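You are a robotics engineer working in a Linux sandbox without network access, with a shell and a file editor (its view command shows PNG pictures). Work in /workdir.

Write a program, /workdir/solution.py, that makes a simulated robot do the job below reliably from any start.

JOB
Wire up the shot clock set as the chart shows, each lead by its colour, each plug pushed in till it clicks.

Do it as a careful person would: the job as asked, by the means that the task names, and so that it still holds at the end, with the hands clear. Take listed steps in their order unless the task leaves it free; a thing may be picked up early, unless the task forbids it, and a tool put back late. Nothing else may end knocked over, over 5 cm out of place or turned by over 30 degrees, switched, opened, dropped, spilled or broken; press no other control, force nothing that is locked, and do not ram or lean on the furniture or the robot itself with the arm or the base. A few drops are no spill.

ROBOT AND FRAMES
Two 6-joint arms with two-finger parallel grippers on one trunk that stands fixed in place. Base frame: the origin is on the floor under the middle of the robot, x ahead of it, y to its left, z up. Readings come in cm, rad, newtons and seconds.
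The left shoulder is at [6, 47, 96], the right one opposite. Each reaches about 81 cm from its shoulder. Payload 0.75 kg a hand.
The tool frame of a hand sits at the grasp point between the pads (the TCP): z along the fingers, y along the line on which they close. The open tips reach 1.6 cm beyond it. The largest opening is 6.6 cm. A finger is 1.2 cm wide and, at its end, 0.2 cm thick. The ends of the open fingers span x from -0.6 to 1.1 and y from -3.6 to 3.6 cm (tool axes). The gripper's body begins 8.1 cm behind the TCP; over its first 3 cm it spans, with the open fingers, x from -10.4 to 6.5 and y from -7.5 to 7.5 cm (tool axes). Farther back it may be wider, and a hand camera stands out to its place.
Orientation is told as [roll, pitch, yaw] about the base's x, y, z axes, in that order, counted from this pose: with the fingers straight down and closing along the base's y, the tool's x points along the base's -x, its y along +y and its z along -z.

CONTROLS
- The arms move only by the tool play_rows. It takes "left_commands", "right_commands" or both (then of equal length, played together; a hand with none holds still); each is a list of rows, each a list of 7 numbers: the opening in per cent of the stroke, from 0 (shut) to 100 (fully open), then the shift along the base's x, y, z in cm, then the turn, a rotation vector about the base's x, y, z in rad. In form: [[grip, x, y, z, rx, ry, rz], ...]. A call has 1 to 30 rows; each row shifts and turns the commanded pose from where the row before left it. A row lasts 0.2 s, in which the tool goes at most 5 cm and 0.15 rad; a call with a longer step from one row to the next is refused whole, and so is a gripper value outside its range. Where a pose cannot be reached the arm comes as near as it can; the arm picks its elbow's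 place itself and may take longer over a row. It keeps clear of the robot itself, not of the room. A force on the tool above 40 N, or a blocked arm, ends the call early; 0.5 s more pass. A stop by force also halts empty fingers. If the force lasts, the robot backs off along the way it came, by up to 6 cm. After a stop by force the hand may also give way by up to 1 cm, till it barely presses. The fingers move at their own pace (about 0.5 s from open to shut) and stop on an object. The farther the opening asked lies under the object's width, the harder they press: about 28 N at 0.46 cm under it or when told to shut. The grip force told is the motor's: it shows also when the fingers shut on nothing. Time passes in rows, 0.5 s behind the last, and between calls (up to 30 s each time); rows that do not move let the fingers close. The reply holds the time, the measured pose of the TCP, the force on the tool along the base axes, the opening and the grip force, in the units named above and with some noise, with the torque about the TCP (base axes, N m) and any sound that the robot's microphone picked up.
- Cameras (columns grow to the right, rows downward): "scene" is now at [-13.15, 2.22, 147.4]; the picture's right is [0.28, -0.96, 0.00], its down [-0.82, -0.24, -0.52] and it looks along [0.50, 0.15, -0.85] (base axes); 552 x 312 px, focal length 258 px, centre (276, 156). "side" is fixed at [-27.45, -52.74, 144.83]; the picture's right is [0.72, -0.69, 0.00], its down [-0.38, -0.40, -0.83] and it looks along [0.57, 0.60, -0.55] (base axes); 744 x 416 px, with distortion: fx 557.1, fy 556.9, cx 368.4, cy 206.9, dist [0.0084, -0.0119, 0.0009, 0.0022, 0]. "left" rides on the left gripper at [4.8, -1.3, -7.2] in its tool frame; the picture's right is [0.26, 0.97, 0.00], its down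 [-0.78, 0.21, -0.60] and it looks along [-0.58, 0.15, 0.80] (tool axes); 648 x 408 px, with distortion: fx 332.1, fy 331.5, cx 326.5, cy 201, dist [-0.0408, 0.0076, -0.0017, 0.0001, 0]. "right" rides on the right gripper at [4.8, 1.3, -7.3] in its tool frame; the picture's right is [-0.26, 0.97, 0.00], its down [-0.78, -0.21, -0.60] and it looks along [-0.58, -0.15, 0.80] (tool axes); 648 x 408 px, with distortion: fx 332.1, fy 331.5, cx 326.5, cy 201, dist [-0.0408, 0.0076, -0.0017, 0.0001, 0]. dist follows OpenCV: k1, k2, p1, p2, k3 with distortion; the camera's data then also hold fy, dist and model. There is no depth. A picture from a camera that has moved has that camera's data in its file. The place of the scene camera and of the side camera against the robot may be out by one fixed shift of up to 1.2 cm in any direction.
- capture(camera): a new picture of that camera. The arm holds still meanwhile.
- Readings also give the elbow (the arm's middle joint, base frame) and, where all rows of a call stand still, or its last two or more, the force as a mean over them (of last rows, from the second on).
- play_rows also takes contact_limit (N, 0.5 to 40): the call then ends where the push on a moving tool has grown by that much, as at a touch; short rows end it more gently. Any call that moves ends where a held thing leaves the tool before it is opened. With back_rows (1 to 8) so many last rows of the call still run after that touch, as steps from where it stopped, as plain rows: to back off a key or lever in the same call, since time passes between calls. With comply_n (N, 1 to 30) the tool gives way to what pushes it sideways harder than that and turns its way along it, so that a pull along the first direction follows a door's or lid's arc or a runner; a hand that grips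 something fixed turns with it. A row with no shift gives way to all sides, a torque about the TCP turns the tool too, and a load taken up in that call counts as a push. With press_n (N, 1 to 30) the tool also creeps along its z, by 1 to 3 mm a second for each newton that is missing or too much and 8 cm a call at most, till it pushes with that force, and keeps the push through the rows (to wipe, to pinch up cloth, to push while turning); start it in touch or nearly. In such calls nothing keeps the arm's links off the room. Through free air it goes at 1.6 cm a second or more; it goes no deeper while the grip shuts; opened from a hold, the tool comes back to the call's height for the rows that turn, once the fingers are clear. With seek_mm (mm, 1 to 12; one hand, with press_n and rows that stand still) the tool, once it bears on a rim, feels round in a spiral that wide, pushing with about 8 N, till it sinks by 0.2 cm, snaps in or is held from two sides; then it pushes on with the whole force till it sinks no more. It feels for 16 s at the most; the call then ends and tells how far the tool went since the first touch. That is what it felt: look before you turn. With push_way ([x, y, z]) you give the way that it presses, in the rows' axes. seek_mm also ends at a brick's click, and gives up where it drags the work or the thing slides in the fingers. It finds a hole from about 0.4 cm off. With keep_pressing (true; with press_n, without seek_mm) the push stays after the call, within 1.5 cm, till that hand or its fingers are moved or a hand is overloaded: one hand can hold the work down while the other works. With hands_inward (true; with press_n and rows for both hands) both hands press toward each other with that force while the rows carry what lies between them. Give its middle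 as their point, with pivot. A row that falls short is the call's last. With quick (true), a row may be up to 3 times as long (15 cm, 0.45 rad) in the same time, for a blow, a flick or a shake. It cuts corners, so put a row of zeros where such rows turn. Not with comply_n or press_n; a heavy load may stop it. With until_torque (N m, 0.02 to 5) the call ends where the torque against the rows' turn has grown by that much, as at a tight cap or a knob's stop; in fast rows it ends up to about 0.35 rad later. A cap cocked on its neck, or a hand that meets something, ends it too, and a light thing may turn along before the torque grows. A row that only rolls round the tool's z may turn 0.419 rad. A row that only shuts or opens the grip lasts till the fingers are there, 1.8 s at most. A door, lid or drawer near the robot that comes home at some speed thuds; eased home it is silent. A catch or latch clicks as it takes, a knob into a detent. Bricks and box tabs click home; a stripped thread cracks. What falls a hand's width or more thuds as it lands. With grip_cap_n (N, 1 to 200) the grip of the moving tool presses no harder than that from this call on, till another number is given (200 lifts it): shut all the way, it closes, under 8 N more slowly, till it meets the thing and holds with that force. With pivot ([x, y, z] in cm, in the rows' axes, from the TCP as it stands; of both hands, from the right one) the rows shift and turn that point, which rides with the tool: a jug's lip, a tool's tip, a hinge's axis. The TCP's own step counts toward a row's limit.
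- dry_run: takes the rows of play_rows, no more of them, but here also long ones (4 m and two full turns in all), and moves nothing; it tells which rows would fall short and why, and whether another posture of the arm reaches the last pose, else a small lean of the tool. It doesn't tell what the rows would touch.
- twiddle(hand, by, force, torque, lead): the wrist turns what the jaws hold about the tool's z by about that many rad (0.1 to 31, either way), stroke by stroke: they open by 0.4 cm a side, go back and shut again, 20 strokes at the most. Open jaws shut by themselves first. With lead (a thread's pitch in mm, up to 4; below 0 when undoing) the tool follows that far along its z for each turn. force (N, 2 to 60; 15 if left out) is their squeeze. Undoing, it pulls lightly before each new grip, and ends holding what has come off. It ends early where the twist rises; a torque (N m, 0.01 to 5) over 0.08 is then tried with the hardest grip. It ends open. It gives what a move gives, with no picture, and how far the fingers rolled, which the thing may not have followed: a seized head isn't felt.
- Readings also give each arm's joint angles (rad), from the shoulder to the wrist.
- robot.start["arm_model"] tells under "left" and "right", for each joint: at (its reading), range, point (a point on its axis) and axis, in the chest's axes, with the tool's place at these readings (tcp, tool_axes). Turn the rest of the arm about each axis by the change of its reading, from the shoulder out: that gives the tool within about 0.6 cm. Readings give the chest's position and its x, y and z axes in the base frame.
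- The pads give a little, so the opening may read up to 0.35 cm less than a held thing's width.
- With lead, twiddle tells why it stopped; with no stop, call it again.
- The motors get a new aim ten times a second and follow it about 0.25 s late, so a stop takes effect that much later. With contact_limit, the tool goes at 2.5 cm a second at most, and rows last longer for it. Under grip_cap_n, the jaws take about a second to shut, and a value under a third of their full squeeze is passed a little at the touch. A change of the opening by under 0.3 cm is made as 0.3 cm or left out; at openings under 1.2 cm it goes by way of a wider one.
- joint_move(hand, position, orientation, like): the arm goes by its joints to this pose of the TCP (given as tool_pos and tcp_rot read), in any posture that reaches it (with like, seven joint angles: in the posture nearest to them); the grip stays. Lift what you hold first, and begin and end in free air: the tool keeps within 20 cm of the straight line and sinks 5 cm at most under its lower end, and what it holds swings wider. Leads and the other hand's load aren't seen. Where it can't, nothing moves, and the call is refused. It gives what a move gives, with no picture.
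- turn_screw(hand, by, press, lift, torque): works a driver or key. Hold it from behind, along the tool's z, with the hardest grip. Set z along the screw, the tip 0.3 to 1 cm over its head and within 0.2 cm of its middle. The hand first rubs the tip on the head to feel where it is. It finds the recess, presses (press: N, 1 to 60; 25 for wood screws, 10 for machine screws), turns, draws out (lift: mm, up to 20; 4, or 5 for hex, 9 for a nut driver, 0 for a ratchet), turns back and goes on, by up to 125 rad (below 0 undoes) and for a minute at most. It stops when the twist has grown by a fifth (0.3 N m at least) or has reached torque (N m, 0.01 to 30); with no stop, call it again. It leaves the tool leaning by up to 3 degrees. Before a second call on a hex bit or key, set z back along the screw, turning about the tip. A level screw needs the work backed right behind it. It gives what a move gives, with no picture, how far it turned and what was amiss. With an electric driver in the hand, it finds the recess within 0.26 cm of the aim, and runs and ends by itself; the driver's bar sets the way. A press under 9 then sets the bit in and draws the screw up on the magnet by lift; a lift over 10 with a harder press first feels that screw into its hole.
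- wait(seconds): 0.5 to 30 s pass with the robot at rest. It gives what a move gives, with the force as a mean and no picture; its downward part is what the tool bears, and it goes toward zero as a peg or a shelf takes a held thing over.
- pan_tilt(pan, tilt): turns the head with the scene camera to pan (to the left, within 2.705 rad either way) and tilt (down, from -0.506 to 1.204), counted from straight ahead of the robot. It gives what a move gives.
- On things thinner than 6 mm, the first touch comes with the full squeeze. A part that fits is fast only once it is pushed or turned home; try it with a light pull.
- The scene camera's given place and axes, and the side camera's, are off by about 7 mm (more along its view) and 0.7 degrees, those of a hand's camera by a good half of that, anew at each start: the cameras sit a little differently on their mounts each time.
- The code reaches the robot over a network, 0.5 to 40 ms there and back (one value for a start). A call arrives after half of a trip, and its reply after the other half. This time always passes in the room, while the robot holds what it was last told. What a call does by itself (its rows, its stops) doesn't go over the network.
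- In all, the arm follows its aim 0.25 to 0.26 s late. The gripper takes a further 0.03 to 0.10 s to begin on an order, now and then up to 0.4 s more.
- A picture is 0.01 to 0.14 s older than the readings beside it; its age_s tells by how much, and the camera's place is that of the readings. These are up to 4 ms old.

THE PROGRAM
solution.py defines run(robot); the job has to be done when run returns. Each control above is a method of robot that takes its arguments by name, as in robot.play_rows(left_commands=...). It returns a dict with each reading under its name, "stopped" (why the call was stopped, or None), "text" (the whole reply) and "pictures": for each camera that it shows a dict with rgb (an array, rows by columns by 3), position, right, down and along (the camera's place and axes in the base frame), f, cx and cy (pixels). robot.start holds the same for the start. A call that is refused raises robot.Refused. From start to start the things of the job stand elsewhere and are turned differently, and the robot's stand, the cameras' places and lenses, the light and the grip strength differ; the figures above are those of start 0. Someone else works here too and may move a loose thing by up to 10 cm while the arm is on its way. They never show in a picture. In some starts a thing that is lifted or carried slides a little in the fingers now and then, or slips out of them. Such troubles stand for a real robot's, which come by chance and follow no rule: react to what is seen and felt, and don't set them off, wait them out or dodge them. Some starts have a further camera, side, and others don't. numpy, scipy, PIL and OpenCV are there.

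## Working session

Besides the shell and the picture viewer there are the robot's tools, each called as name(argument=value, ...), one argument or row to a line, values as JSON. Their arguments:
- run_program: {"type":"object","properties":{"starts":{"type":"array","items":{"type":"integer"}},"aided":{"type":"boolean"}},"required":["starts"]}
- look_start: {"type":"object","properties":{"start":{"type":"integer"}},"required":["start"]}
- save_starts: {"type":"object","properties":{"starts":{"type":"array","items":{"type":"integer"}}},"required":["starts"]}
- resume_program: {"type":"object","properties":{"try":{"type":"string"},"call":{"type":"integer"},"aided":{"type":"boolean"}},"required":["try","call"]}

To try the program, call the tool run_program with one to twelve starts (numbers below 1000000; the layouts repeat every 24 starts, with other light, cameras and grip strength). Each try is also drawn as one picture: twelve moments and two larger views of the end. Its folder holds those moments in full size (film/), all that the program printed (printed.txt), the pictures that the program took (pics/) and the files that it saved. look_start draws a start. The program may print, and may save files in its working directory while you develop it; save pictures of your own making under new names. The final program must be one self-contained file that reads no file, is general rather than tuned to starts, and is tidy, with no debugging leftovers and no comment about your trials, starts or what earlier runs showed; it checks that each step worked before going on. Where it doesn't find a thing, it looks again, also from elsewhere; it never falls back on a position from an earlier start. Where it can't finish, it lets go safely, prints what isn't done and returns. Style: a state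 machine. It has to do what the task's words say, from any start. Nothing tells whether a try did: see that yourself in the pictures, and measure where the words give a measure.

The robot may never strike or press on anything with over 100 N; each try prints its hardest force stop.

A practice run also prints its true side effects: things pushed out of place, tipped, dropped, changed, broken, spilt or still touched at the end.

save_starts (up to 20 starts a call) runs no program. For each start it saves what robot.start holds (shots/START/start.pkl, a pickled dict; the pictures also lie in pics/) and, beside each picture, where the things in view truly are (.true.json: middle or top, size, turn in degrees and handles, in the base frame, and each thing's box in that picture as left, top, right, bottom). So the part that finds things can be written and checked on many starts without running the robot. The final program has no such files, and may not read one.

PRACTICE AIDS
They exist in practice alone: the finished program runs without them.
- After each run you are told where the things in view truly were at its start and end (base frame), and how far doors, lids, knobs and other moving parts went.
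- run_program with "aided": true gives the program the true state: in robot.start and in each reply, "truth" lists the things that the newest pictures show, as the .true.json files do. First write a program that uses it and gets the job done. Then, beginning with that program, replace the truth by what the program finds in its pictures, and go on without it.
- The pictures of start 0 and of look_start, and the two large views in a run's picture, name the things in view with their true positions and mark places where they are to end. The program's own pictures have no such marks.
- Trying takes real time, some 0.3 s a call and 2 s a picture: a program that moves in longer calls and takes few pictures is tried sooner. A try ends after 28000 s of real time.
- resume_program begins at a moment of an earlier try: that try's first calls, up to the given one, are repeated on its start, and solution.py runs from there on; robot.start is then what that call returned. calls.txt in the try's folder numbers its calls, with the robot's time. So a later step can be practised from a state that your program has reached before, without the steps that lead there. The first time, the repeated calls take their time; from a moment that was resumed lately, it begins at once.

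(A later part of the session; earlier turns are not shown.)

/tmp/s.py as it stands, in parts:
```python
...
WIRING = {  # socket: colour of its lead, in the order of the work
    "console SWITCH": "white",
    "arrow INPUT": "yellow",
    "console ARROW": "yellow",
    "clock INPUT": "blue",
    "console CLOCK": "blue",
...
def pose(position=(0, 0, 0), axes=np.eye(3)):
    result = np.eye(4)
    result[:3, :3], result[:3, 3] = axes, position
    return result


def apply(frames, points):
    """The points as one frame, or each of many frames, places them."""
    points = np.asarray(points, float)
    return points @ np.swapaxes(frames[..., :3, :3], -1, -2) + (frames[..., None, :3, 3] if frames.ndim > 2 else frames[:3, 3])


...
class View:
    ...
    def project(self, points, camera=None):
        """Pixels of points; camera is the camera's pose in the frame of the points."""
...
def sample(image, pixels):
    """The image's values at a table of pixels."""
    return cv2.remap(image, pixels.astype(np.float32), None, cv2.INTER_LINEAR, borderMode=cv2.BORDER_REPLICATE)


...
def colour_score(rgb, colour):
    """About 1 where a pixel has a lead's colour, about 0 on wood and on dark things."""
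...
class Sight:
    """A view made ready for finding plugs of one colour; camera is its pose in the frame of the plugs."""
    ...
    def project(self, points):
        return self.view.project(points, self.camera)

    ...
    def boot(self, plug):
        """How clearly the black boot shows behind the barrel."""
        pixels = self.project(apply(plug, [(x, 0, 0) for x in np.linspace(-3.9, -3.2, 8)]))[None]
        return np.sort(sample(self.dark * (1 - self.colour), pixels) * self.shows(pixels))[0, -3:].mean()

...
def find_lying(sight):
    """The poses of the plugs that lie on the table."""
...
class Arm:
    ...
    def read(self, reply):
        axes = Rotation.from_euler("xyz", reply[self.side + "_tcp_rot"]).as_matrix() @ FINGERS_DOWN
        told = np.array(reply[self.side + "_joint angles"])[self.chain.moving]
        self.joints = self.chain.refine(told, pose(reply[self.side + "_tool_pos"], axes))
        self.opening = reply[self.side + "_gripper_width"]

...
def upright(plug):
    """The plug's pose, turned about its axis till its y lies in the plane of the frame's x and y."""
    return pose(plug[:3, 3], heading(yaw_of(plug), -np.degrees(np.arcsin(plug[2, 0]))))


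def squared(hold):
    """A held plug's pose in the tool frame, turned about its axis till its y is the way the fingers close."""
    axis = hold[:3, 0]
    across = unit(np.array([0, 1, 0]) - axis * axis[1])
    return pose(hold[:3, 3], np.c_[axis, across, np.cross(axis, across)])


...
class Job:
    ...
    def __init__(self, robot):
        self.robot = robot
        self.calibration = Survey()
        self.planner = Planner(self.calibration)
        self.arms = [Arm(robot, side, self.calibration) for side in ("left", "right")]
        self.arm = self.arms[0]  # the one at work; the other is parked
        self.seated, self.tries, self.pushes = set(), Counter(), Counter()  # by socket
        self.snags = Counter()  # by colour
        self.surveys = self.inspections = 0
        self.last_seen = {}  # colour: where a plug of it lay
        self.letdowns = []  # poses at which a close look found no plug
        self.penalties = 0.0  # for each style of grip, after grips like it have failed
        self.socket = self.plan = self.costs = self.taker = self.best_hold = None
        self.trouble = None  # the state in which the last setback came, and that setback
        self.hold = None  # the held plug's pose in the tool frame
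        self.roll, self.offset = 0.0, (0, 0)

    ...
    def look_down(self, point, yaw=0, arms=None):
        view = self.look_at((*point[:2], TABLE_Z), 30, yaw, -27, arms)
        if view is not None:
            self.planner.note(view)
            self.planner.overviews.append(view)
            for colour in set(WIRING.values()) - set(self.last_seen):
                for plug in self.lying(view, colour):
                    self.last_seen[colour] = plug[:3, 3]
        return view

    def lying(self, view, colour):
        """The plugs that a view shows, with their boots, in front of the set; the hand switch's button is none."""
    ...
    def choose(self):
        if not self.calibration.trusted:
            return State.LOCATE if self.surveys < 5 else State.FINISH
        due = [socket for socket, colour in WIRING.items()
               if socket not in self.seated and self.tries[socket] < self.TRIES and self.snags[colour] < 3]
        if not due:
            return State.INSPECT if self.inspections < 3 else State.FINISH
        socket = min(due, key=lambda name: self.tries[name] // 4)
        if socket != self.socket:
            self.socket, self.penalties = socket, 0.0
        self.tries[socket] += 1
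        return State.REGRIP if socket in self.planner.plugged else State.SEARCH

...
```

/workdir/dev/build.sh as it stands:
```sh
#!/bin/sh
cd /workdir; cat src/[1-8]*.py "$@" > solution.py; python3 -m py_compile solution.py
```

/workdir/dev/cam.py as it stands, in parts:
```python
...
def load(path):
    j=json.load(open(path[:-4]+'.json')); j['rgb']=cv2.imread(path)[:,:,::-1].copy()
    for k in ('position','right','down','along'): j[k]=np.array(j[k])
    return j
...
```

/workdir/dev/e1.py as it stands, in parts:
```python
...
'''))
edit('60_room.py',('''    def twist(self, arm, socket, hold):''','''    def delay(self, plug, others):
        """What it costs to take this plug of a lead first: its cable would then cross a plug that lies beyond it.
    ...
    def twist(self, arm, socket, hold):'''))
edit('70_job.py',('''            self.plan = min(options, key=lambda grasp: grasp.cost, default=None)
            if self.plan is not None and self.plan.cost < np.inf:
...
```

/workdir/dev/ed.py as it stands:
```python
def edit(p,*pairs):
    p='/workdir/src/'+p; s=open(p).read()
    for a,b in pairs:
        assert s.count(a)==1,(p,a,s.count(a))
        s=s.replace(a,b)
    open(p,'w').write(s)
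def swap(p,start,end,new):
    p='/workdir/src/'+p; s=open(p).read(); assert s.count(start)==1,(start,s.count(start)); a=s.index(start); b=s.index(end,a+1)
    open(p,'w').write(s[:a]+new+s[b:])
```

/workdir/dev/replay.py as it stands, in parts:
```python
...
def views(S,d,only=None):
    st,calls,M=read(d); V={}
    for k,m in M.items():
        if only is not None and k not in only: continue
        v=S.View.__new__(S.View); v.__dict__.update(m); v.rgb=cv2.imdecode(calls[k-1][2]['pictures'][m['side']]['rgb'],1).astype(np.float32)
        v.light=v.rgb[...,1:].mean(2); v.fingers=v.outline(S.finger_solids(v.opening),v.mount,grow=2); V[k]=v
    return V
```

View /workdir/dev/a.png

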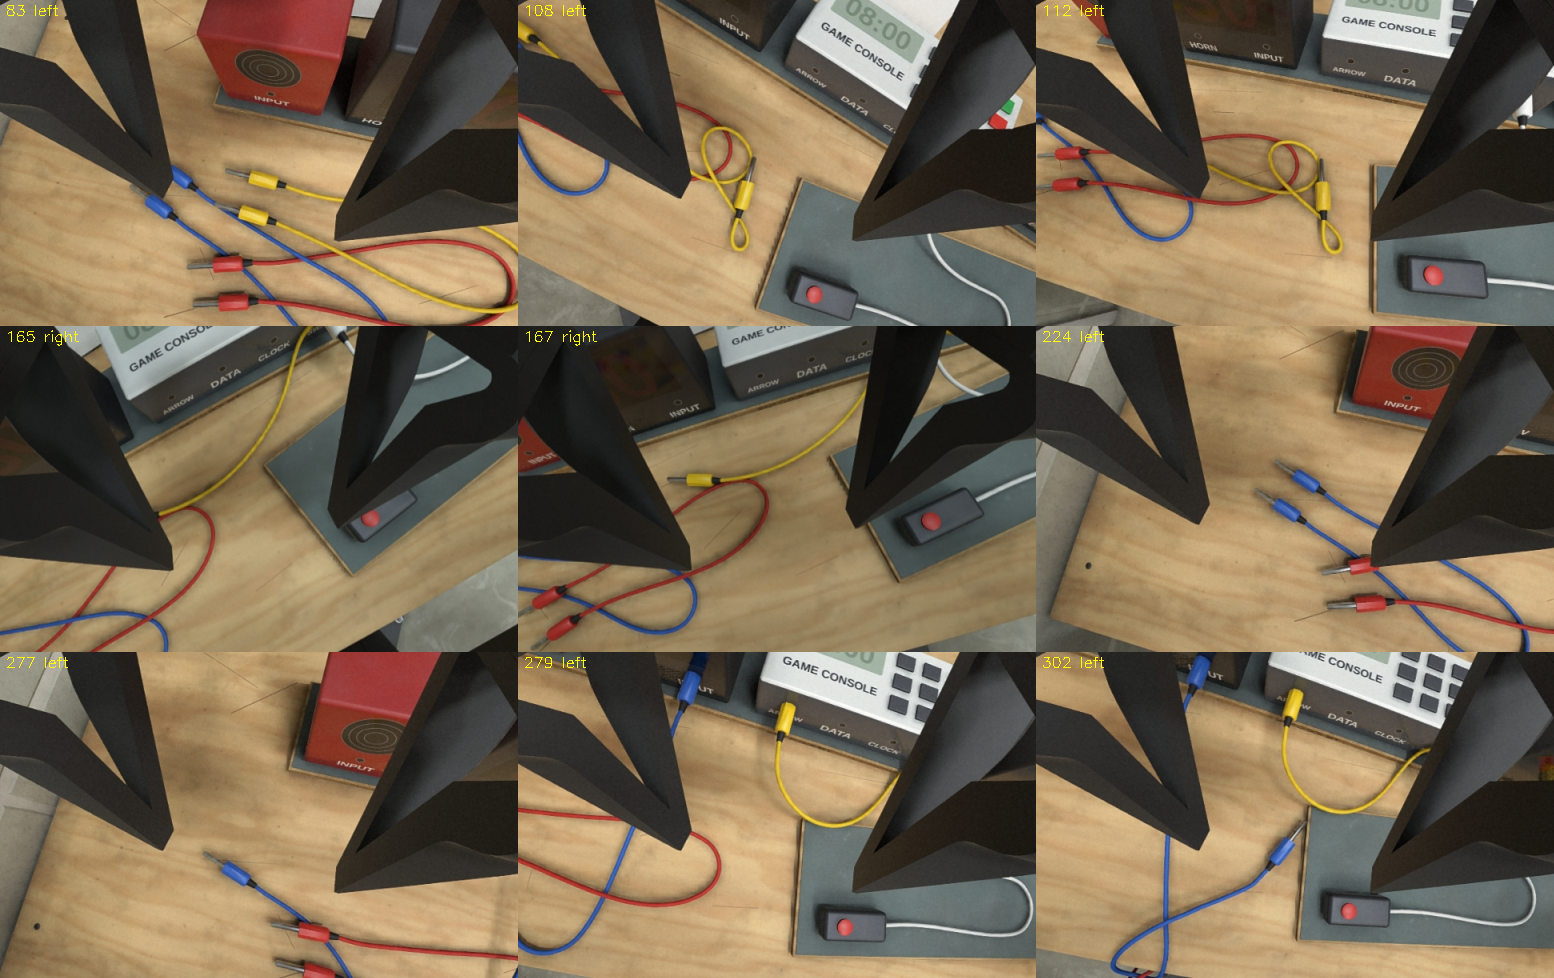

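View /workdir/runs/034_start145/film.png

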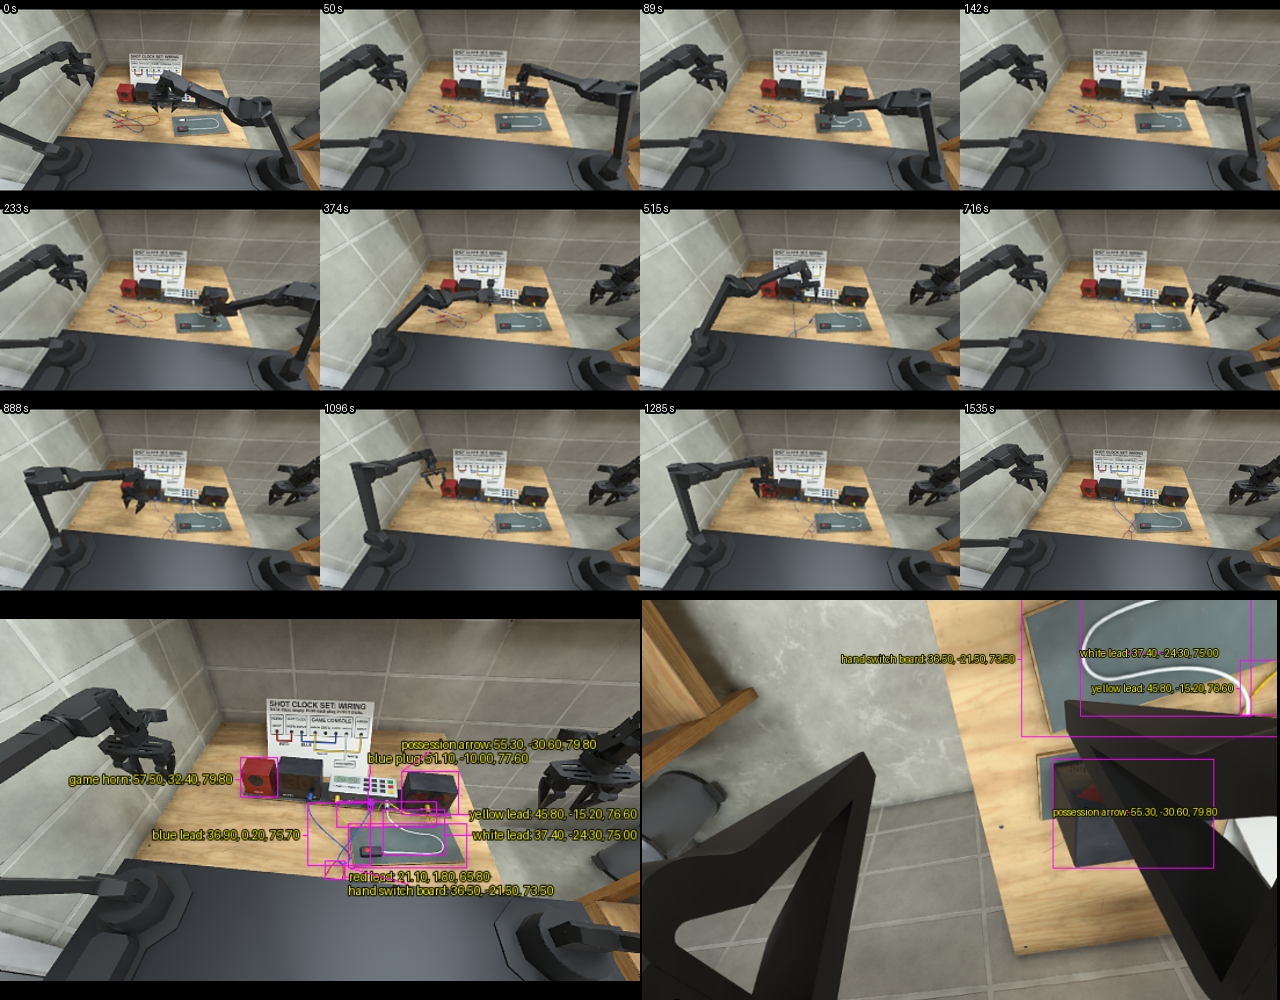

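```bash
cd /workdir && ls old; for v in old/src_v*; do echo $v $(grep -A8 "^WIRING" $v/10*.py | grep '"' | tr -d ' \n'); done; cat dev/lay.py; ls shots | tr '\n' ' '; ls shots/0 shots/0/pics
```

```text
final_v1.py
src_v1
src_v2
src_v3
src_v4
src_v5
src_v6
old/src_v1
old/src_v2 "consoleSWITCH":"white","arrowINPUT":"yellow","consoleCLOCK":"blue","consoleARROW":"yellow","clockINPUT":"blue","hornINPUT":"red","clockHORN":"red",
old/src_v3 "consoleSWITCH":"white","arrowINPUT":"yellow","consoleCLOCK":"blue","consoleARROW":"yellow","clockINPUT":"blue","hornINPUT":"red","clockHORN":"red",
old/src_v4 "consoleSWITCH":"white","arrowINPUT":"yellow","consoleCLOCK":"blue","consoleARROW":"yellow","clockINPUT":"blue","hornINPUT":"red","clockHORN":"red",
old/src_v5 "consoleSWITCH":"white","arrowINPUT":"yellow","consoleARROW":"yellow","clockINPUT":"blue","consoleCLOCK":"blue","clockHORN":"red","hornINPUT":"red",
old/src_v6 "consoleSWITCH":"white","arrowINPUT":"yellow","consoleARROW":"yellow","clockINPUT":"blue","consoleCLOCK":"blue","clockHORN":"red","hornINPUT":"red",
import json,glob,numpy as np
for k in range(24):
    T={}
    for kk in (k,k+24):
        for f in glob.glob('shots/%d/pics/*.true.json'%kk):
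            for t in json.load(open(f))['things']: T[(t['name'],round(t['centre'][0]/2),round(t['centre'][1]/2))]=t
    s=''
    for c in ('yellow','red','blue'):
        P=sorted({(round(t['centre'][0]),round(t['centre'][1])) for t in T.values() if t['name']==c+' plug'}); L=[t for t in T.values() if t['name']==c+' lead']
        s+=' | %s %s mid %s'%(c[0],' '.join('%d,%d'%p for p in P[:2]),'%d,%.1f'%(round(L[0]['centre'][0]),L[0]['centre'][2]) if L else '?')
    b=[t for t in T.values() if t['name']=='shot clock set board']
    print(k,'front %.0f'%(b[0]['centre'][0]-4.8) if b else '?',s)
0 1 10 11 12 13 14 15 16 17 18 19 2 20 21 22 23 24 25 26 27 28 29 3 30 31 32 33 34 35 36 37 38 39 4 5 6 7 8 9 shots/0:
pics
start.pkl

shots/0/pics:
000_left.json
000_left.png
000_left.true.json
000_right.json
000_right.png
000_right.true.json
000_scene.json
000_scene.png
000_scene.true.json
000_side.json
000_side.png
000_side.true.json
```

```bash
cd /workdir && python3 dev/lay.py; cat > dev/top.py <<'E'
# top-down sheets of the leads at each layout's start, from the best start picture
import sys,pickle,numpy as np,cv2,os
ims=[]
for k in range(24):
    best=None
    X,Y=np.meshgrid(np.arange(56,14,-1/5.5),np.arange(56,-8,-1/5.5),indexing='ij')
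    P=np.stack([X,Y,np.full_like(X,73.4)],-1)
    for kk in (k,k+24):
        if not os.path.exists(f'shots/{kk}'): continue
        st=pickle.load(open(f'shots/{kk}/start.pkl','rb'))
        for c,p in st['pictures'].items():
            if c not in('scene','side'): continue
            d=P-np.array(p['position']); z=d@np.array(p['along']); u=p['cx']+p['f']*(d@np.array(p['right']))/z; v=p['cy']+p['f']*(d@np.array(p['down']))/z
            im=cv2.remap(np.asarray(p['rgb'])[...,::-1].copy(),u.astype('f4'),v.astype('f4'),cv2.INTER_CUBIC)
            sc=(im.max(2)>70).mean()**4*p['f']/z.mean()
            if best is None or sc>best[0]: best=(sc,im)
    im=best[1]; cv2.putText(im,str(k),(4,18),0,0.6,(255,255,255),2); ims.append(im)
cv2.imwrite('dev/a.png',np.vstack([np.hstack(ims[j:j+4]) for j in range(0,24,4)]))
E
python3 dev/top.py
```

```text
0 front 45  | y 38,38 40,34 mid 34,73.6 | r 24,38 28,38 mid 24,73.4 | b 30,47 34,47 mid 31,73.5
1 ?  | y 40,33 44,33 mid 41,73.5 | r 31,33 35,34 mid 37,73.5 | b 39,44 43,42 mid 35,73.4
2 front 53  | y 43,36 46,38 mid 54,73.3 | r 33,34 37,34 mid 34,73.4 | b 25,34 29,34 mid 25,73.4
3 front 51  | y 41,37 45,37 mid 44,73.4 | r 30,39 34,40 mid 34,73.4 | b 40,47 44,48 mid 45,73.3
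4 front 52  | y 43,39 47,38 mid 39,73.4 | r 32,40 36,40 mid 30,73.4 | b 24,33 28,31 mid 19,69.5
5 ?  | y 45,32 49,32 mid 46,73.4 | r 34,34 38,33 mid 32,73.4 | b 42,42 46,43 mid 46,73.4
6 front 47  | y 36,40 40,39 mid 35,73.4 | r 28,37 32,37 mid 29,73.6 | b 24,35 mid 25,73.3
7 ?  | y 40,38 44,38 mid 41,73.5 | r 33,32 37,32 mid 33,73.4 | b 24,37 28,37 mid 25,73.4
8 front 49  | y 40,32 44,32 mid 41,73.4 | r 33,37 37,37 mid 32,73.7 | b 25,27 29,28 mid 29,73.4
9 front 51  | y 41,35 45,36 mid 43,73.4 | r 33,32 37,32 mid 34,73.5 | b 26,36 29,36 mid 29,73.3
10 front 56  | y 46,31 50,31 mid 45,73.5 | r 38,32 42,32 mid 39,73.4 | b 30,28 34,27 mid 27,72.6
11 front 49  | y 40,34 44,34 mid 41,73.5 | r 33,31 37,31 mid 33,73.5 | b 25,30 29,30 mid 28,73.4
12 front 44  | y 35,37 39,37 mid 36,73.5 | r 28,37 32,37 mid 30,73.4 | b 25,36 mid 25,73.4
13 ?  | y 41,34 45,33 mid 39,73.4 | r 33,32 37,32 mid 33,73.5 | b 24,34 28,35 mid 28,73.3
14 ?  | y 41,36 45,36 mid 42,73.5 | r 33,34 37,34 mid 34,73.5 | b 25,28 29,28 mid 28,73.4
15 front 53  | y 43,35 47,35 mid 44,73.4 | r 33,33 37,33 mid 33,73.5 | b 25,32 29,32 mid 27,73.4
16 front 52  | y 43,33 47,34 mid 46,73.4 | r 33,32 37,33 mid 34,73.4 | b 24,36 28,36 mid 25,73.4
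17 front 50  | y 41,32 45,31 mid 41,73.5 | r 33,32 37,32 mid 34,73.4 | b 25,33 29,33 mid 24,73.3
18 front 49  | y 41,32 45,32 mid 40,73.5 | r 33,32 37,32 mid 34,73.4 | b 26,31 30,31 mid 25,73.4
19 front 52  | y 43,33 47,34 mid 44,73.4 | r 33,32 37,32 mid 34,73.4 | b 24,31 28,30 mid 20,68.4
20 front 52  | y 41,33 45,34 mid 45,73.5 | r 33,32 37,32 mid 34,73.4 | b 37,42 40,42 mid 41,73.4
21 front 49  | y 41,29 45,29 mid 41,73.5 | r 33,27 37,27 mid 34,73.4 | b 25,33 29,32 mid 24,73.4
22 front 52  | y 42,42 46,41 mid 36,73.4 | r 32,39 36,39 mid 34,73.7 | b 25,35 29,35 mid 26,73.4
23 front 52  | y 43,34 47,34 mid 44,73.4 | r 33,32 37,32 mid 34,73.4 | b 26,26 30,28 mid 31,73.4
```

View /workdir/dev/a.png

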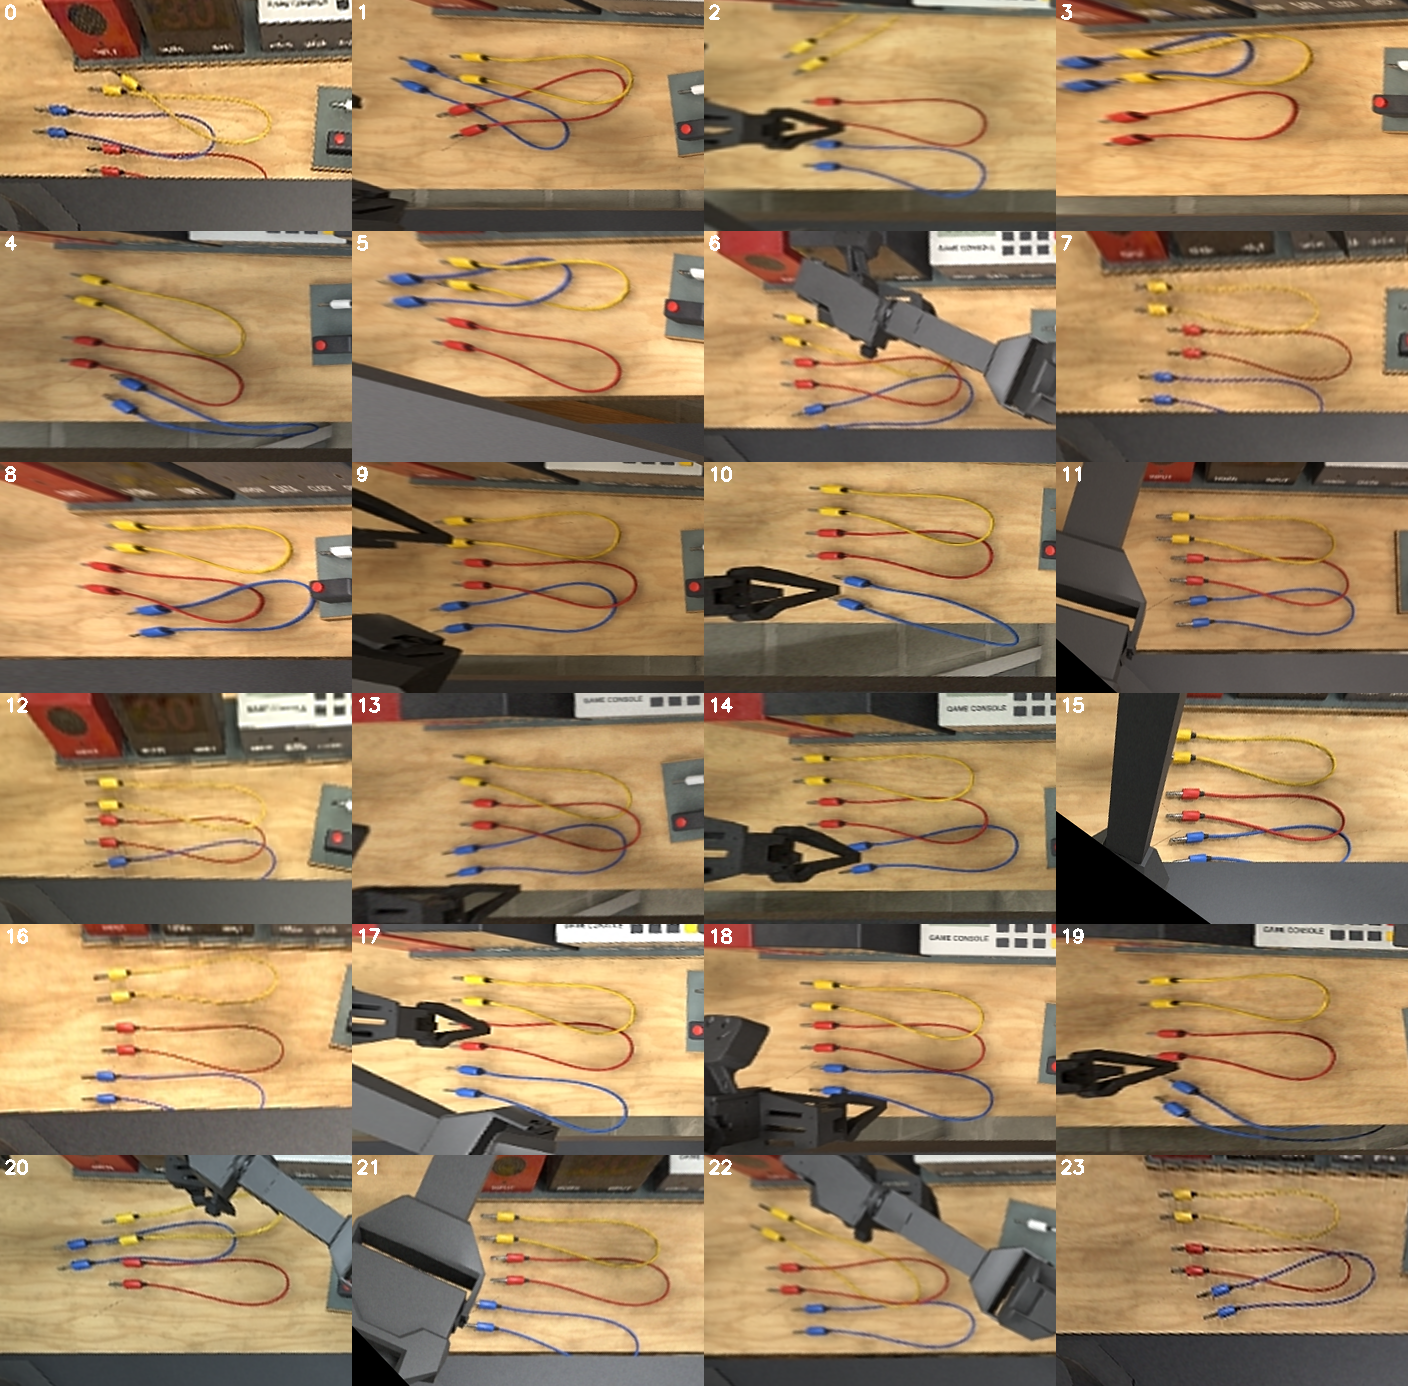

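```bash
cd /workdir && python3 - <<'E'
import sys; sys.path.insert(0,'dev')
from ed import edit
edit('60_room.py',
('''def squared(hold):''','''def runs_under(view, colour, plug):
    """Whether the lead of that colour passes under a lying plug: it shows on both sides of it, but not on it."""
    lines = apply(upright(plug), [[(x, y, 0) for x in np.arange(-5, 3, 0.15)] for y in (-1.3, 0, 1.3)])
    right, middle, left = sample(colour_score(view.rgb, colour), view.project(lines)).max(1) > 0.6
    return right and left and not middle


def squared(hold):'''))
edit('70_job.py',
('''        self.letdowns = []''','''        self.stacked = set()  # (upper, lower) colours of leads of which one lay with a plug on the other
        self.letdowns = []'''),
('''            for colour in set(WIRING.values()) - set(self.last_seen):
                for plug in self.lying(view, colour):
                    self.last_seen[colour] = plug[:3, 3]
''','''            untouched = set(WIRING.values()) - {WIRING[socket] for socket in self.tries}
            for colour in untouched:
                for plug in self.lying(view, colour):
                    self.last_seen[colour] = plug[:3, 3]
                    self.stacked |= {(colour, other) for other in untouched - {colour} if runs_under(view, other, plug)}
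                    dbg('    stacked', self.stacked)
'''),
('''        socket = min(due, key=lambda name: self.tries[name] // 4)
''','''        covered = {lower for upper, lower in self.stacked if any(WIRING[name] == upper for name in due)}
        socket = min(due, key=lambda name: (self.tries[name] // 4, WIRING[name] in covered))
'''))
E
cat > dev/t8.py <<'E'
import sys,re,glob,time; sys.path.insert(0,'dev')
from replay import *
from multiprocessing import Pool
open('/tmp/s.py','w').write(''.join(open(f).read() for f in sorted(glob.glob('src/*.py')))+'\n# ---- development only')
S=load('/tmp/s.py')
def f(d):
    L=open(d+'/log.txt').read().split('\n')
    first={}
    for l in L:
        if ' SEARCH ' in l: first.setdefault(S.WIRING[' '.join(l.split()[2:4])],int(l.split()[0][1:]))
    V=views(S,d,set(range(first['blue']))); out=[]; n=0; t=time.time()
    for k,v in V.items():
        if v.opening<6 or v.pose[2,3]<95 or v.pose[2,2]>-0.8: continue
        U={c for c in first if first[c]>=k}; n+=1
        for c in U:
            s=S.Sight(v,v.pose,c,v.fingers)
            for p in S.find_lying(s):
                if s.boot(p)>0.08: out+=[(k,c,o) for o in U-{c} if S.runs_under(v,o,p)]
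    return d[5:],int(d.split('start')[1])%24,n,round(time.time()-t),out
with Pool(4) as P:
    for r in P.imap(f,sorted(glob.glob('runs/03[234]*'))): print(*r,flush=True)
E
nproc; timeout 550 python3 dev/t8.py
```

```text
2multiprocessing.pool.RemoteTraceback: 
"""
Traceback (most recent call last):
  File "/workdir/dev/t8.py", line 11, in f
    V=views(S,d,set(range(first['blue']))); out=[]; n=0; t=time.time()
                          ~~~~~^^^^^^^^
KeyError: 'blue'
"""

The above exception was the direct cause of the following exception:

Traceback (most recent call last):
  File "/workdir/dev/t8.py", line 21, in <module>
    for r in P.imap(f,sorted(glob.glob('runs/03[234]*'))): print(*r,flush=True)
             ~~~~~~^^^^^^^^^^^^^^^^^^^^^^^^^^^^^^^^^^^^^^
KeyError: 'blue'
```

```bash
cd /workdir && sed -i "s/03\[234\]/03[34]/; s/Pool(4)/Pool(2)/" dev/t8.py && OMP_NUM_THREADS=1 timeout 570 python3 dev/t8.py
```

```text
033_start133 13 9 28 []
033_start134 14 16 59 []
033_start135 15 12 27 []
033_start136 16 11 27 []
033_start137 17 9 38 []
033_start138 18 14 32 []
033_start139 19 15 41 []
033_start140 20 12 29 []
033_start141 21 11 34 []
033_start142 22 9 28 []
033_start143 23 11 31 []
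033_start144 0 10 31 []
034_start145 1 10 33 [(6, 'red', 'blue'), (83, 'red', 'blue'), (112, 'red', 'blue'), (167, 'red', 'blue')]
034_start147 3 11 26 []
034_start148 4 9 27 []
034_start149 5 16 28 []
034_start152 8 14 42 []
034_start158 14 14 33 []
034_start159 15 11 25 []
034_start162 18 12 31 []
034_start163 19 9 26 []
034_start168 0 13 32 []
```

```bash
cd /workdir && sh dev/build.sh dev/debug.py && echo ok
```

```text
ok
```

run_program(
  starts=[169,193,217,150,151,153,154,155,156,182],
)

```text
start 169: the program ran to its end; ended at 963 s after 549 calls; force stops 0; side effects: none; picture: runs/035_start169/film.png
truly, at the start (base frame, cm): blue lead middle [34.8, 27.3, 73.4]; blue plug middle [39.4, 43.6, 73.7], turned -48.0 degrees; blue plug middle [43.1, 42.1, 73.7], turned -115.0 degrees; red lead middle [36.9, 17.4, 73.5]; red plug middle [31.1, 33.0, 73.7], turned -167.0 degrees; red plug middle [34.8, 34.4, 74.2], turned 129.0 degrees; yellow lead middle [41.0, 16.2, 73.5]; yellow plug middle [40.5, 33.0, 73.7], turned 83.0 degrees; yellow plug middle [44.5, 32.8, 73.7], turned 101.0 degrees; white lead middle [36.9, -24.3, 74.3]; white plug middle [38.3, -9.1, 74.8], turned 8.0 degrees; hand switch middle [31.4, -10.1, 75.3], turned -82.0 degrees; game horn middle [57.1, 32.3, 79.8], turned -92.0 degrees; hand switch board middle [36.5, -21.5, 73.5], turned -82.0 degrees; game console middle [55.8, -7.1, 77.3], turned -92.0 degrees; shot clock middle [56.5, 16.4, 80.8], turned -92.0 degrees
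truly, at the end (base frame, cm): blue lead middle [43.8, 3.3, 75.3]; blue plug middle [51.4, -9.9, 77.7], turned 87.0 degrees; blue plug middle [53.0, 11.8, 77.7], turned 93.0 degrees; red lead middle [45.9, 15.9, 76.8]; red plug middle [53.3, 32.4, 77.6], turned 88.0 degrees; red plug middle [53.0, 20.8, 77.6], turned 89.0 degrees; yellow lead middle [46.4, -15.1, 76.6]; yellow plug middle [52.0, 2.1, 77.6], turned 91.0 degrees; yellow plug middle [50.5, -30.5, 77.6], turned -92.0 degrees; white lead middle [37.3, -24.2, 75.0]; white plug middle [51.2, -15.9, 77.6], turned -93.0 degrees; possession arrow middle [55.5, -30.7, 79.8], turned -92.0 degrees; game horn middle [58.3, 32.2, 79.8], turned -92.0 degrees; hand switch board middle [36.5, -21.5, 73.5], turned -82.0 degrees
dock, console SWITCH: the tip missed the hole
dock, console SWITCH: the tip missed the hole
All plugs are home.

start 193: the program ran to its end; ended at 874 s after 487 calls; force stops 0; side effects: none; picture: runs/035_start193/film.png
truly, at the start (base frame, cm): blue lead middle [34.8, 27.3, 73.4]; blue plug middle [39.4, 43.6, 73.7], turned -48.0 degrees; blue plug middle [43.1, 42.1, 73.7], turned -115.0 degrees; red lead middle [36.9, 17.4, 73.5]; red plug middle [31.1, 33.0, 73.7], turned -167.0 degrees; red plug middle [34.8, 34.4, 74.2], turned 129.0 degrees; yellow lead middle [41.0, 16.2, 73.5]; yellow plug middle [40.5, 33.0, 73.7], turned 83.0 degrees; yellow plug middle [44.5, 32.8, 73.7], turned 101.0 degrees; white lead middle [36.9, -24.3, 74.3]; white plug middle [38.3, -9.1, 74.8], turned 8.0 degrees; hand switch middle [31.4, -10.1, 75.3], turned -82.0 degrees; game console middle [55.8, -7.1, 77.3], turned -92.0 degrees; hand switch board middle [36.5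, -21.5, 73.5], turned -82.0 degrees; shot clock set board middle [56.1, -0.6, 73.5], turned -92.0 degrees; shot clock middle [56.5, 16.4, 80.8], turned -92.0 degrees
truly, at the end (base frame, cm): blue lead middle [45.6, 4.9, 75.5]; blue plug middle [51.4, -10.0, 77.7], turned 88.0 degrees; blue plug middle [52.4, 12.3, 77.7], turned 87.0 degrees; red lead middle [44.8, 16.9, 76.7]; red plug middle [53.8, 32.3, 77.6], turned 88.0 degrees; yellow lead middle [44.4, -13.4, 76.7]; yellow plug middle [51.9, 2.0, 77.6], turned 90.0 degrees; yellow plug middle [50.5, -30.5, 77.6], turned -91.0 degrees; white lead middle [37.5, -24.3, 75.0]; white plug middle [51.2, -16.0, 77.6], turned -92.0 degrees; possession arrow middle [55.6, -30.7, 79.8], turned -92.0 degrees; game horn middle [58.8, 32.2, 79.8], turned -92.0 degrees; hand switch board middle [36.5, -21.5, 73.5], turned -82.0 degrees
All plugs are home.

start 217: the program ran to its end; ended at 913 s after 529 calls; force stops 0; side effects: none; picture: runs/035_start217/film.png
truly, at the start (base frame, cm): blue lead middle [34.8, 27.3, 73.4]; blue plug middle [39.4, 43.6, 73.7], turned -48.0 degrees; blue plug middle [43.1, 42.1, 73.7], turned -115.0 degrees; red lead middle [36.9, 17.4, 73.5]; red plug middle [31.1, 33.0, 73.7], turned -167.0 degrees; red plug middle [34.8, 34.4, 74.2], turned 129.0 degrees; yellow lead middle [41.0, 16.2, 73.5]; yellow plug middle [40.5, 33.0, 73.7], turned 83.0 degrees; yellow plug middle [44.5, 32.8, 73.7], turned 101.0 degrees; white lead middle [36.9, -24.3, 74.3]; white plug middle [38.3, -9.1, 74.8], turned 8.0 degrees; hand switch middle [31.4, -10.1, 75.3], turned -82.0 degrees; hand switch board middle [36.5, -21.5, 73.5], turned -82.0 degrees; game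 console middle [55.8, -7.1, 77.3], turned -92.0 degrees; game horn middle [57.1, 32.3, 79.8], turned -92.0 degrees; shot clock middle [56.5, 16.4, 80.8], turned -92.0 degrees
truly, at the end (base frame, cm): blue lead middle [45.1, 5.0, 75.8]; blue plug middle [51.2, -10.0, 77.6], turned -92.0 degrees; blue plug middle [51.9, 12.0, 77.7], turned 89.0 degrees; red lead middle [44.5, 16.5, 76.7]; red plug middle [52.7, 32.4, 77.6], turned 88.0 degrees; red plug middle [52.2, 21.0, 77.6], turned 87.0 degrees; yellow lead middle [44.3, -14.9, 76.7]; yellow plug middle [51.5, 2.0, 77.6], turned 92.0 degrees; yellow plug middle [50.3, -30.5, 77.6], turned -92.0 degrees; white lead middle [37.5, -24.3, 75.0]; white plug middle [51.0, -16.1, 77.6], turned -92.0 degrees; possession arrow middle [55.3, -30.7, 79.8], turned -92.0 degrees; game horn middle [57.7, 32.3, 79.8], turned -92.0 degrees; hand switch board middle [36.5, -21.5, 73.5], turned -82.0 degrees
All plugs are home.

start 150: the program ran to its end; ended at 1076 s after 628 calls; force stops 0; side effects: none; picture: runs/035_start150/film.png
truly, at the start (base frame, cm): blue lead middle [24.9, 18.4, 73.3]; blue plug middle [23.5, 35.4, 73.7], turned 36.0 degrees; red lead middle [29.3, 20.5, 73.6]; red plug middle [28.2, 37.3, 73.8], turned 0.0 degrees; red plug middle [32.1, 37.3, 73.8], turned 0.0 degrees; yellow lead middle [35.0, 22.6, 73.4]; yellow plug middle [36.2, 39.5, 73.7], turned 171.0 degrees; yellow plug middle [40.1, 38.8, 73.7], turned 168.0 degrees; white lead middle [34.3, -24.8, 74.3]; white plug middle [38.1, -10.0, 74.8], turned -1.0 degrees; hand switch middle [31.1, -9.9, 75.3], turned -91.0 degrees; game horn middle [50.7, 37.3, 79.8], turned -89.0 degrees; game console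 middle [51.8, -2.2, 77.3], turned -89.0 degrees; shot clock set board middle [51.7, 4.3, 73.5], turned -89.0 degrees; shot clock middle [51.0, 21.3, 80.8], turned -89.0 degrees; hand switch board middle [34.4, -21.9, 73.5], turned -91.0 degrees
truly, at the end (base frame, cm): blue lead middle [33.7, 6.0, 75.3]; blue plug middle [47.4, -5.2, 77.6], turned 84.0 degrees; blue plug middle [47.0, 17.1, 77.6], turned 87.0 degrees; red lead middle [30.4, 30.4, 75.3]; red plug middle [46.5, 37.3, 77.6], turned 88.0 degrees; red plug middle [47.2, 26.1, 77.6], turned 88.0 degrees; yellow lead middle [39.5, -8.6, 75.8]; yellow plug middle [47.1, 6.8, 77.6], turned -89.0 degrees; yellow plug middle [47.7, -25.7, 77.6], turned 91.0 degrees; white lead middle [35.2, -22.0, 74.8]; white plug middle [47.5, -11.3, 77.6], turned -88.0 degrees; game horn middle [51.6, 37.3, 79.8], turned -89.0 degrees; possession arrow middle [52.7, -25.7, 79.8], turned -89.0 degrees; hand switch board middle [34.7, -22.0, 73.5], turned -91.0 degrees; shot clock middle [52.1, 21.5, 80.8], turned -91.0 degrees
grasp, arrow INPUT: the fingers closed on 0.99 cm, not on the plug
grasp, arrow INPUT: the fingers closed on 1.06 cm, not on the plug
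dock, console CLOCK: the plug has slid in the fingers
dock, clock HORN: the tip missed the hole
dock, clock HORN: the tip missed the hole
All plugs are home.

start 151: the program ran to its end; ended at 815 s after 459 calls; force stops 0; side effects: none; picture: runs/035_start151/film.png
truly, at the start (base frame, cm): blue lead middle [24.8, 20.1, 73.4]; blue plug middle [24.5, 36.8, 73.7], turned 9.0 degrees; blue plug middle [28.5, 36.8, 73.7], turned 13.0 degrees; red lead middle [33.2, 15.0, 73.4]; red plug middle [32.7, 31.8, 73.7], turned 10.0 degrees; red plug middle [36.7, 31.8, 73.7], turned 16.0 degrees; yellow lead middle [41.2, 21.0, 73.5]; yellow plug middle [40.3, 37.7, 73.7], turned 37.0 degrees; yellow plug middle [44.3, 37.8, 73.7], turned 170.0 degrees; white lead middle [36.4, -23.7, 74.3]; white plug middle [40.2, -8.9, 74.8], turned -1.0 degrees; hand switch middle [33.2, -8.8, 75.3], turned -91.0 degrees; hand switch board middle [36.4, -20.8, 73.5], turned -91.0 degrees; game console middle [55.1, 0.8, 77.3], turned -87.0 degrees; game horn middle [52.8, 40.3, 79.8], turned -87.0 degrees; shot clock set board middle [54.8, 7.3, 73.5], turned -87.0 degrees
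truly, at the end (base frame, cm): blue lead middle [39.9, 4.0, 77.4]; blue plug middle [51.0, -2.6, 77.7], turned -87.0 degrees; red lead middle [32.6, 33.1, 75.3]; red plug middle [49.0, 40.0, 77.6], turned 92.0 degrees; red plug middle [49.3, 28.5, 77.6], turned 92.0 degrees; yellow lead middle [42.5, -10.4, 76.7]; yellow plug middle [51.7, -22.9, 77.6], turned -87.0 degrees; yellow plug middle [50.2, 9.4, 77.6], turned 65.0 degrees; white lead middle [40.0, -20.1, 75.1]; white plug middle [51.3, -8.6, 77.6], turned -86.0 degrees; game horn middle [54.0, 40.2, 79.8], turned -87.0 degrees; shot clock middle [54.5, 24.3, 80.8], turned -87.0 degrees; hand switch board middle [36.5, -20.8, 73.5], turned -91.0 degrees; possession arrow middle [56.7, -22.7, 79.8], turned -87.0 degrees
All plugs are home.

start 153: the program ran to its end; ended at 910 s after 531 calls; force stops 0; side effects: none; picture: runs/035_start153/film.png
truly, at the start (base frame, cm): blue lead middle [29.1, 19.3, 73.3]; blue plug middle [25.5, 35.6, 73.7], turned 156.0 degrees; blue plug middle [29.4, 36.3, 73.7], turned 138.0 degrees; red lead middle [34.0, 15.5, 73.5]; red plug middle [33.3, 32.3, 73.7], turned -28.0 degrees; red plug middle [37.4, 32.3, 73.7], turned 18.0 degrees; yellow lead middle [42.7, 18.7, 73.4]; yellow plug middle [40.8, 35.4, 73.7], turned 14.0 degrees; yellow plug middle [44.8, 35.7, 73.7], turned 11.0 degrees; white lead middle [37.5, -26.3, 74.3]; white plug middle [39.9, -11.2, 74.8], turned 4.0 degrees; hand switch middle [32.9, -11.7, 75.3], turned -86.0 degrees; game horn middle [56.5, 36.4, 79.8], turned -92.0 degrees; game console middle [55.1, -3.1, 77.3], turned -92.0 degrees; shot clock middle [55.8, 20.4, 80.8], turned -92.0 degrees;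 shot clock set board middle [55.4, 3.4, 73.5], turned -92.0 degrees
truly, at the end (base frame, cm): blue lead middle [44.6, 2.4, 75.0]; blue plug middle [52.1, 16.0, 77.6], turned 88.0 degrees; blue plug middle [50.9, -5.5, 77.6], turned -95.0 degrees; red lead middle [35.7, 30.5, 75.3]; red plug middle [52.4, 36.5, 77.6], turned 86.0 degrees; red plug middle [52.1, 25.0, 77.6], turned 88.0 degrees; yellow lead middle [43.6, -10.3, 75.2]; yellow plug middle [52.0, 6.5, 77.6], turned -96.0 degrees; yellow plug middle [49.7, -26.4, 77.7], turned -93.0 degrees; white lead middle [38.5, -22.7, 75.0]; white plug middle [50.3, -11.4, 77.6], turned -95.0 degrees; game horn middle [57.4, 36.3, 79.8], turned -92.0 degrees; hand switch board middle [37.3, -23.4, 73.5], turned -86.0 degrees; possession arrow middle [54.7, -26.6, 79.8], turned -92.0 degrees; shot clock middle [57.1, 20.5, 80.8], turned -90.0 degrees
dock, clock INPUT: the tip missed the hole
All plugs are home.

start 154: the program ran to its end; ended at 906 s after 506 calls; force stops 0; side effects: none; picture: runs/035_start154/film.png
truly, at the start (base frame, cm): blue lead middle [26.6, 11.5, 72.6]; blue plug middle [29.5, 28.0, 73.7], turned -20.0 degrees; blue plug middle [33.5, 27.0, 73.7], turned -14.0 degrees; red lead middle [38.7, 14.8, 73.4]; red plug middle [37.9, 31.5, 73.7], turned 8.0 degrees; red plug middle [41.9, 31.6, 73.7], turned 12.0 degrees; yellow lead middle [45.2, 14.4, 73.5]; yellow plug middle [45.8, 31.1, 73.7], turned -5.0 degrees; yellow plug middle [49.8, 30.9, 73.7], turned 6.0 degrees; white lead middle [41.3, -27.3, 74.3]; white plug middle [45.9, -12.8, 74.8], turned -4.0 degrees; hand switch middle [38.9, -12.3, 75.3], turned -94.0 degrees; hand switch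 board middle [41.5, -24.5, 73.5], turned -94.0 degrees; game console middle [60.0, -6.9, 77.3], turned -92.0 degrees; game horn middle [61.1, 32.6, 79.8], turned -92.0 degrees; shot clock set board middle [60.3, -0.4, 73.5], turned -92.0 degrees
truly, at the end (base frame, cm): blue lead middle [49.0, -1.5, 75.0]; blue plug middle [56.5, 12.1, 77.6], turned -90.0 degrees; blue plug middle [55.5, -9.7, 77.6], turned -91.0 degrees; red lead middle [40.2, 27.0, 75.2]; red plug middle [56.9, 32.8, 77.6], turned 85.0 degrees; red plug middle [56.6, 21.2, 77.6], turned 88.0 degrees; yellow lead middle [50.5, -14.8, 76.8]; yellow plug middle [55.9, 2.3, 77.6], turned 89.0 degrees; yellow plug middle [54.7, -30.2, 77.6], turned -92.0 degrees; white lead middle [41.7, -25.2, 75.0]; white plug middle [55.3, -15.7, 77.6], turned -91.0 degrees; hand switch board middle [41.5, -24.5, 73.5], turned -94.0 degrees; possession arrow middle [59.7, -30.3, 79.8], turned -92.0 degrees; game horn middle [61.9, 32.6, 79.8], turned -92.0 degrees
dock, console CLOCK: the tip missed the hole
All plugs are home.

start 155: the program ran to its end; ended at 906 s after 513 calls; force stops 0; side effects: none; picture: runs/035_start155/film.png
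truly, at the start (base frame, cm): blue lead middle [27.6, 13.5, 73.4]; blue plug middle [25.3, 30.1, 73.7], turned 15.0 degrees; blue plug middle [29.3, 30.6, 73.7], turned 21.0 degrees; red lead middle [33.4, 14.4, 73.5]; red plug middle [33.0, 31.2, 73.7], turned -173.0 degrees; red plug middle [36.9, 31.1, 73.7], turned 176.0 degrees; yellow lead middle [40.9, 17.0, 73.5]; yellow plug middle [40.4, 33.8, 73.7], turned 67.0 degrees; yellow plug middle [44.5, 33.7, 73.7], turned 110.0 degrees; white lead middle [35.2, -27.2, 74.3]; white plug middle [38.2, -12.2, 74.8], turned 2.0 degrees; hand switch middle [31.2, -12.5, 75.3], turned -88.0 degrees; game console middle [53.9, -3.2, 77.3], turned -92.0 degrees; game horn middle [54.8, 36.3, 79.8], turned -92.0 degrees; shot clock set board middle [54.2, 3.3, 73.5], turned -92.0 degrees; shot clock middle [54.4, 20.3, 80.8], turned -92.0 degrees
truly, at the end (base frame, cm): blue lead middle [43.4, 1.6, 75.1]; blue plug middle [50.1, 15.9, 77.6], turned 86.0 degrees; blue plug middle [49.5, -6.1, 77.7], turned -92.0 degrees; red lead middle [34.0, 30.4, 75.3]; red plug middle [50.7, 36.4, 77.6], turned 86.0 degrees; red plug middle [50.4, 24.9, 77.6], turned 87.0 degrees; yellow lead middle [40.0, -11.8, 78.2]; yellow plug middle [49.8, 5.9, 77.6], turned -82.0 degrees; yellow plug middle [48.9, -26.6, 77.6], turned 89.0 degrees; white lead middle [36.8, -23.7, 74.9]; white plug middle [49.4, -12.1, 77.6], turned -91.0 degrees; game horn middle [55.7, 36.3, 79.8], turned -92.0 degrees; hand switch board middle [34.8, -24.7, 73.5], turned -88.0 degrees; possession arrow middle [53.9, -26.7, 79.8], turned -92.0 degrees; shot clock middle [55.3, 20.3, 80.8], turned -92.0 degrees
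All plugs are home.

start 156: the program ran to its end; ended at 835 s after 470 calls; force stops 0; side effects: none; picture: runs/035_start156/film.png
truly, at the start (base frame, cm): blue lead middle [24.6, 18.6, 73.4]; blue plug middle [24.7, 35.6, 73.7], turned -8.0 degrees; red lead middle [29.5, 20.5, 73.4]; red plug middle [28.3, 37.3, 73.7], turned 177.0 degrees; red plug middle [32.3, 37.3, 73.7], turned 178.0 degrees; yellow lead middle [35.7, 20.5, 73.5]; yellow plug middle [35.1, 37.3, 73.7], turned -22.0 degrees; yellow plug middle [39.1, 37.3, 73.7], turned 12.0 degrees; white lead middle [29.1, -21.2, 74.3]; white plug middle [34.9, -7.1, 74.8], turned -9.0 degrees; hand switch middle [27.9, -6.0, 75.3], turned -99.0 degrees; game console middle [49.2, -0.1, 77.3], turned -88.0 degrees; hand switch board middle [29.5, -18.4, 73.5], turned -99.0 degrees; shot clock set board middle [49.0, 6.4, 73.5], turned -88.0 degrees; game horn middle [47.6, 39.3, 79.8], turned -88.0 degrees; shot clock middle [48.1, 23.3, 80.8], turned -88.0 degrees
truly, at the end (base frame, cm): blue lead middle [33.2, 7.9, 76.7]; blue plug middle [44.9, -3.3, 77.6], turned -88.0 degrees; red lead middle [35.5, 22.7, 76.6]; red plug middle [43.4, 39.2, 77.6], turned 92.0 degrees; red plug middle [43.8, 27.7, 77.6], turned 91.0 degrees; yellow lead middle [30.7, -7.6, 76.2]; yellow plug middle [45.6, -23.8, 77.6], turned -88.0 degrees; yellow plug middle [44.5, 8.6, 77.6], turned -96.0 degrees; white lead middle [30.6, -18.8, 75.0]; white plug middle [45.1, -9.3, 77.6], turned -87.0 degrees; game horn middle [48.4, 39.3, 79.8], turned -88.0 degrees; shot clock middle [48.9, 23.3, 80.8], turned -88.0 degrees; possession arrow middle [50.6, -23.6, 79.8], turned -88.0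 degrees; hand switch board middle [29.5, -18.4, 73.5], turned -99.0 degrees
All plugs are home.

start 182: the program ran to its end; ended at 1057 s after 582 calls; force stops 0; side effects: none; picture: runs/035_start182/film.png
truly, at the start (base frame, cm): blue lead middle [28.2, 11.4, 73.4]; blue plug middle [24.7, 27.8, 73.7], turned 21.0 degrees; blue plug middle [28.6, 28.5, 73.7], turned 27.0 degrees; red lead middle [33.9, 16.8, 73.5]; red plug middle [32.9, 33.5, 73.7], turned 153.0 degrees; red plug middle [36.9, 33.7, 73.7], turned -178.0 degrees; yellow lead middle [41.7, 19.4, 73.5]; yellow plug middle [40.7, 36.1, 73.7], turned 43.0 degrees; yellow plug middle [44.7, 36.2, 73.7], turned 164.0 degrees; white lead middle [32.8, -26.9, 74.3]; white plug middle [35.8, -12.0, 74.8], turned 2.0 degrees; hand switch middle [28.8, -12.2, 75.3], turned -88.0 degrees; game horn middle [52.8, 33.5, 79.8], turned -89.0 degrees; shot clock middle [53.0, 17.5, 80.8], turned -89.0 degrees; game console middle [53.5, -6.0, 77.3], turned -89.0 degrees; shot clock set board middle [53.5, 0.5, 73.5], turned -89.0 degrees
truly, at the end (base frame, cm): blue lead middle [38.0, 0.8, 77.1]; blue plug middle [48.9, 12.9, 77.6], turned 89.0 degrees; blue plug middle [49.8, -8.6, 77.6], turned 75.0 degrees; red lead middle [34.0, 28.4, 75.1]; red plug middle [48.8, 21.9, 77.6], turned 89.0 degrees; red plug middle [48.6, 33.4, 77.6], turned 91.0 degrees; yellow lead middle [43.8, -16.7, 74.9]; yellow plug middle [49.4, -29.6, 77.6], turned -90.0 degrees; yellow plug middle [50.3, 3.3, 77.6], turned -89.0 degrees; white lead middle [39.4, -21.0, 75.2]; white plug middle [49.5, -14.6, 77.6], turned -93.0 degrees; game horn middle [53.7, 33.5, 79.8], turned -89.0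 degrees; possession arrow middle [54.4, -29.5, 79.8], turned -89.0 degrees; hand switch board middle [32.7, -24.1, 73.5], turned -88.0 degrees
grasp, horn INPUT: the plug is not seen in the fingers
stage, horn INPUT: the right arm fell short
recover, horn INPUT: the right arm fell short
All plugs are home.
```

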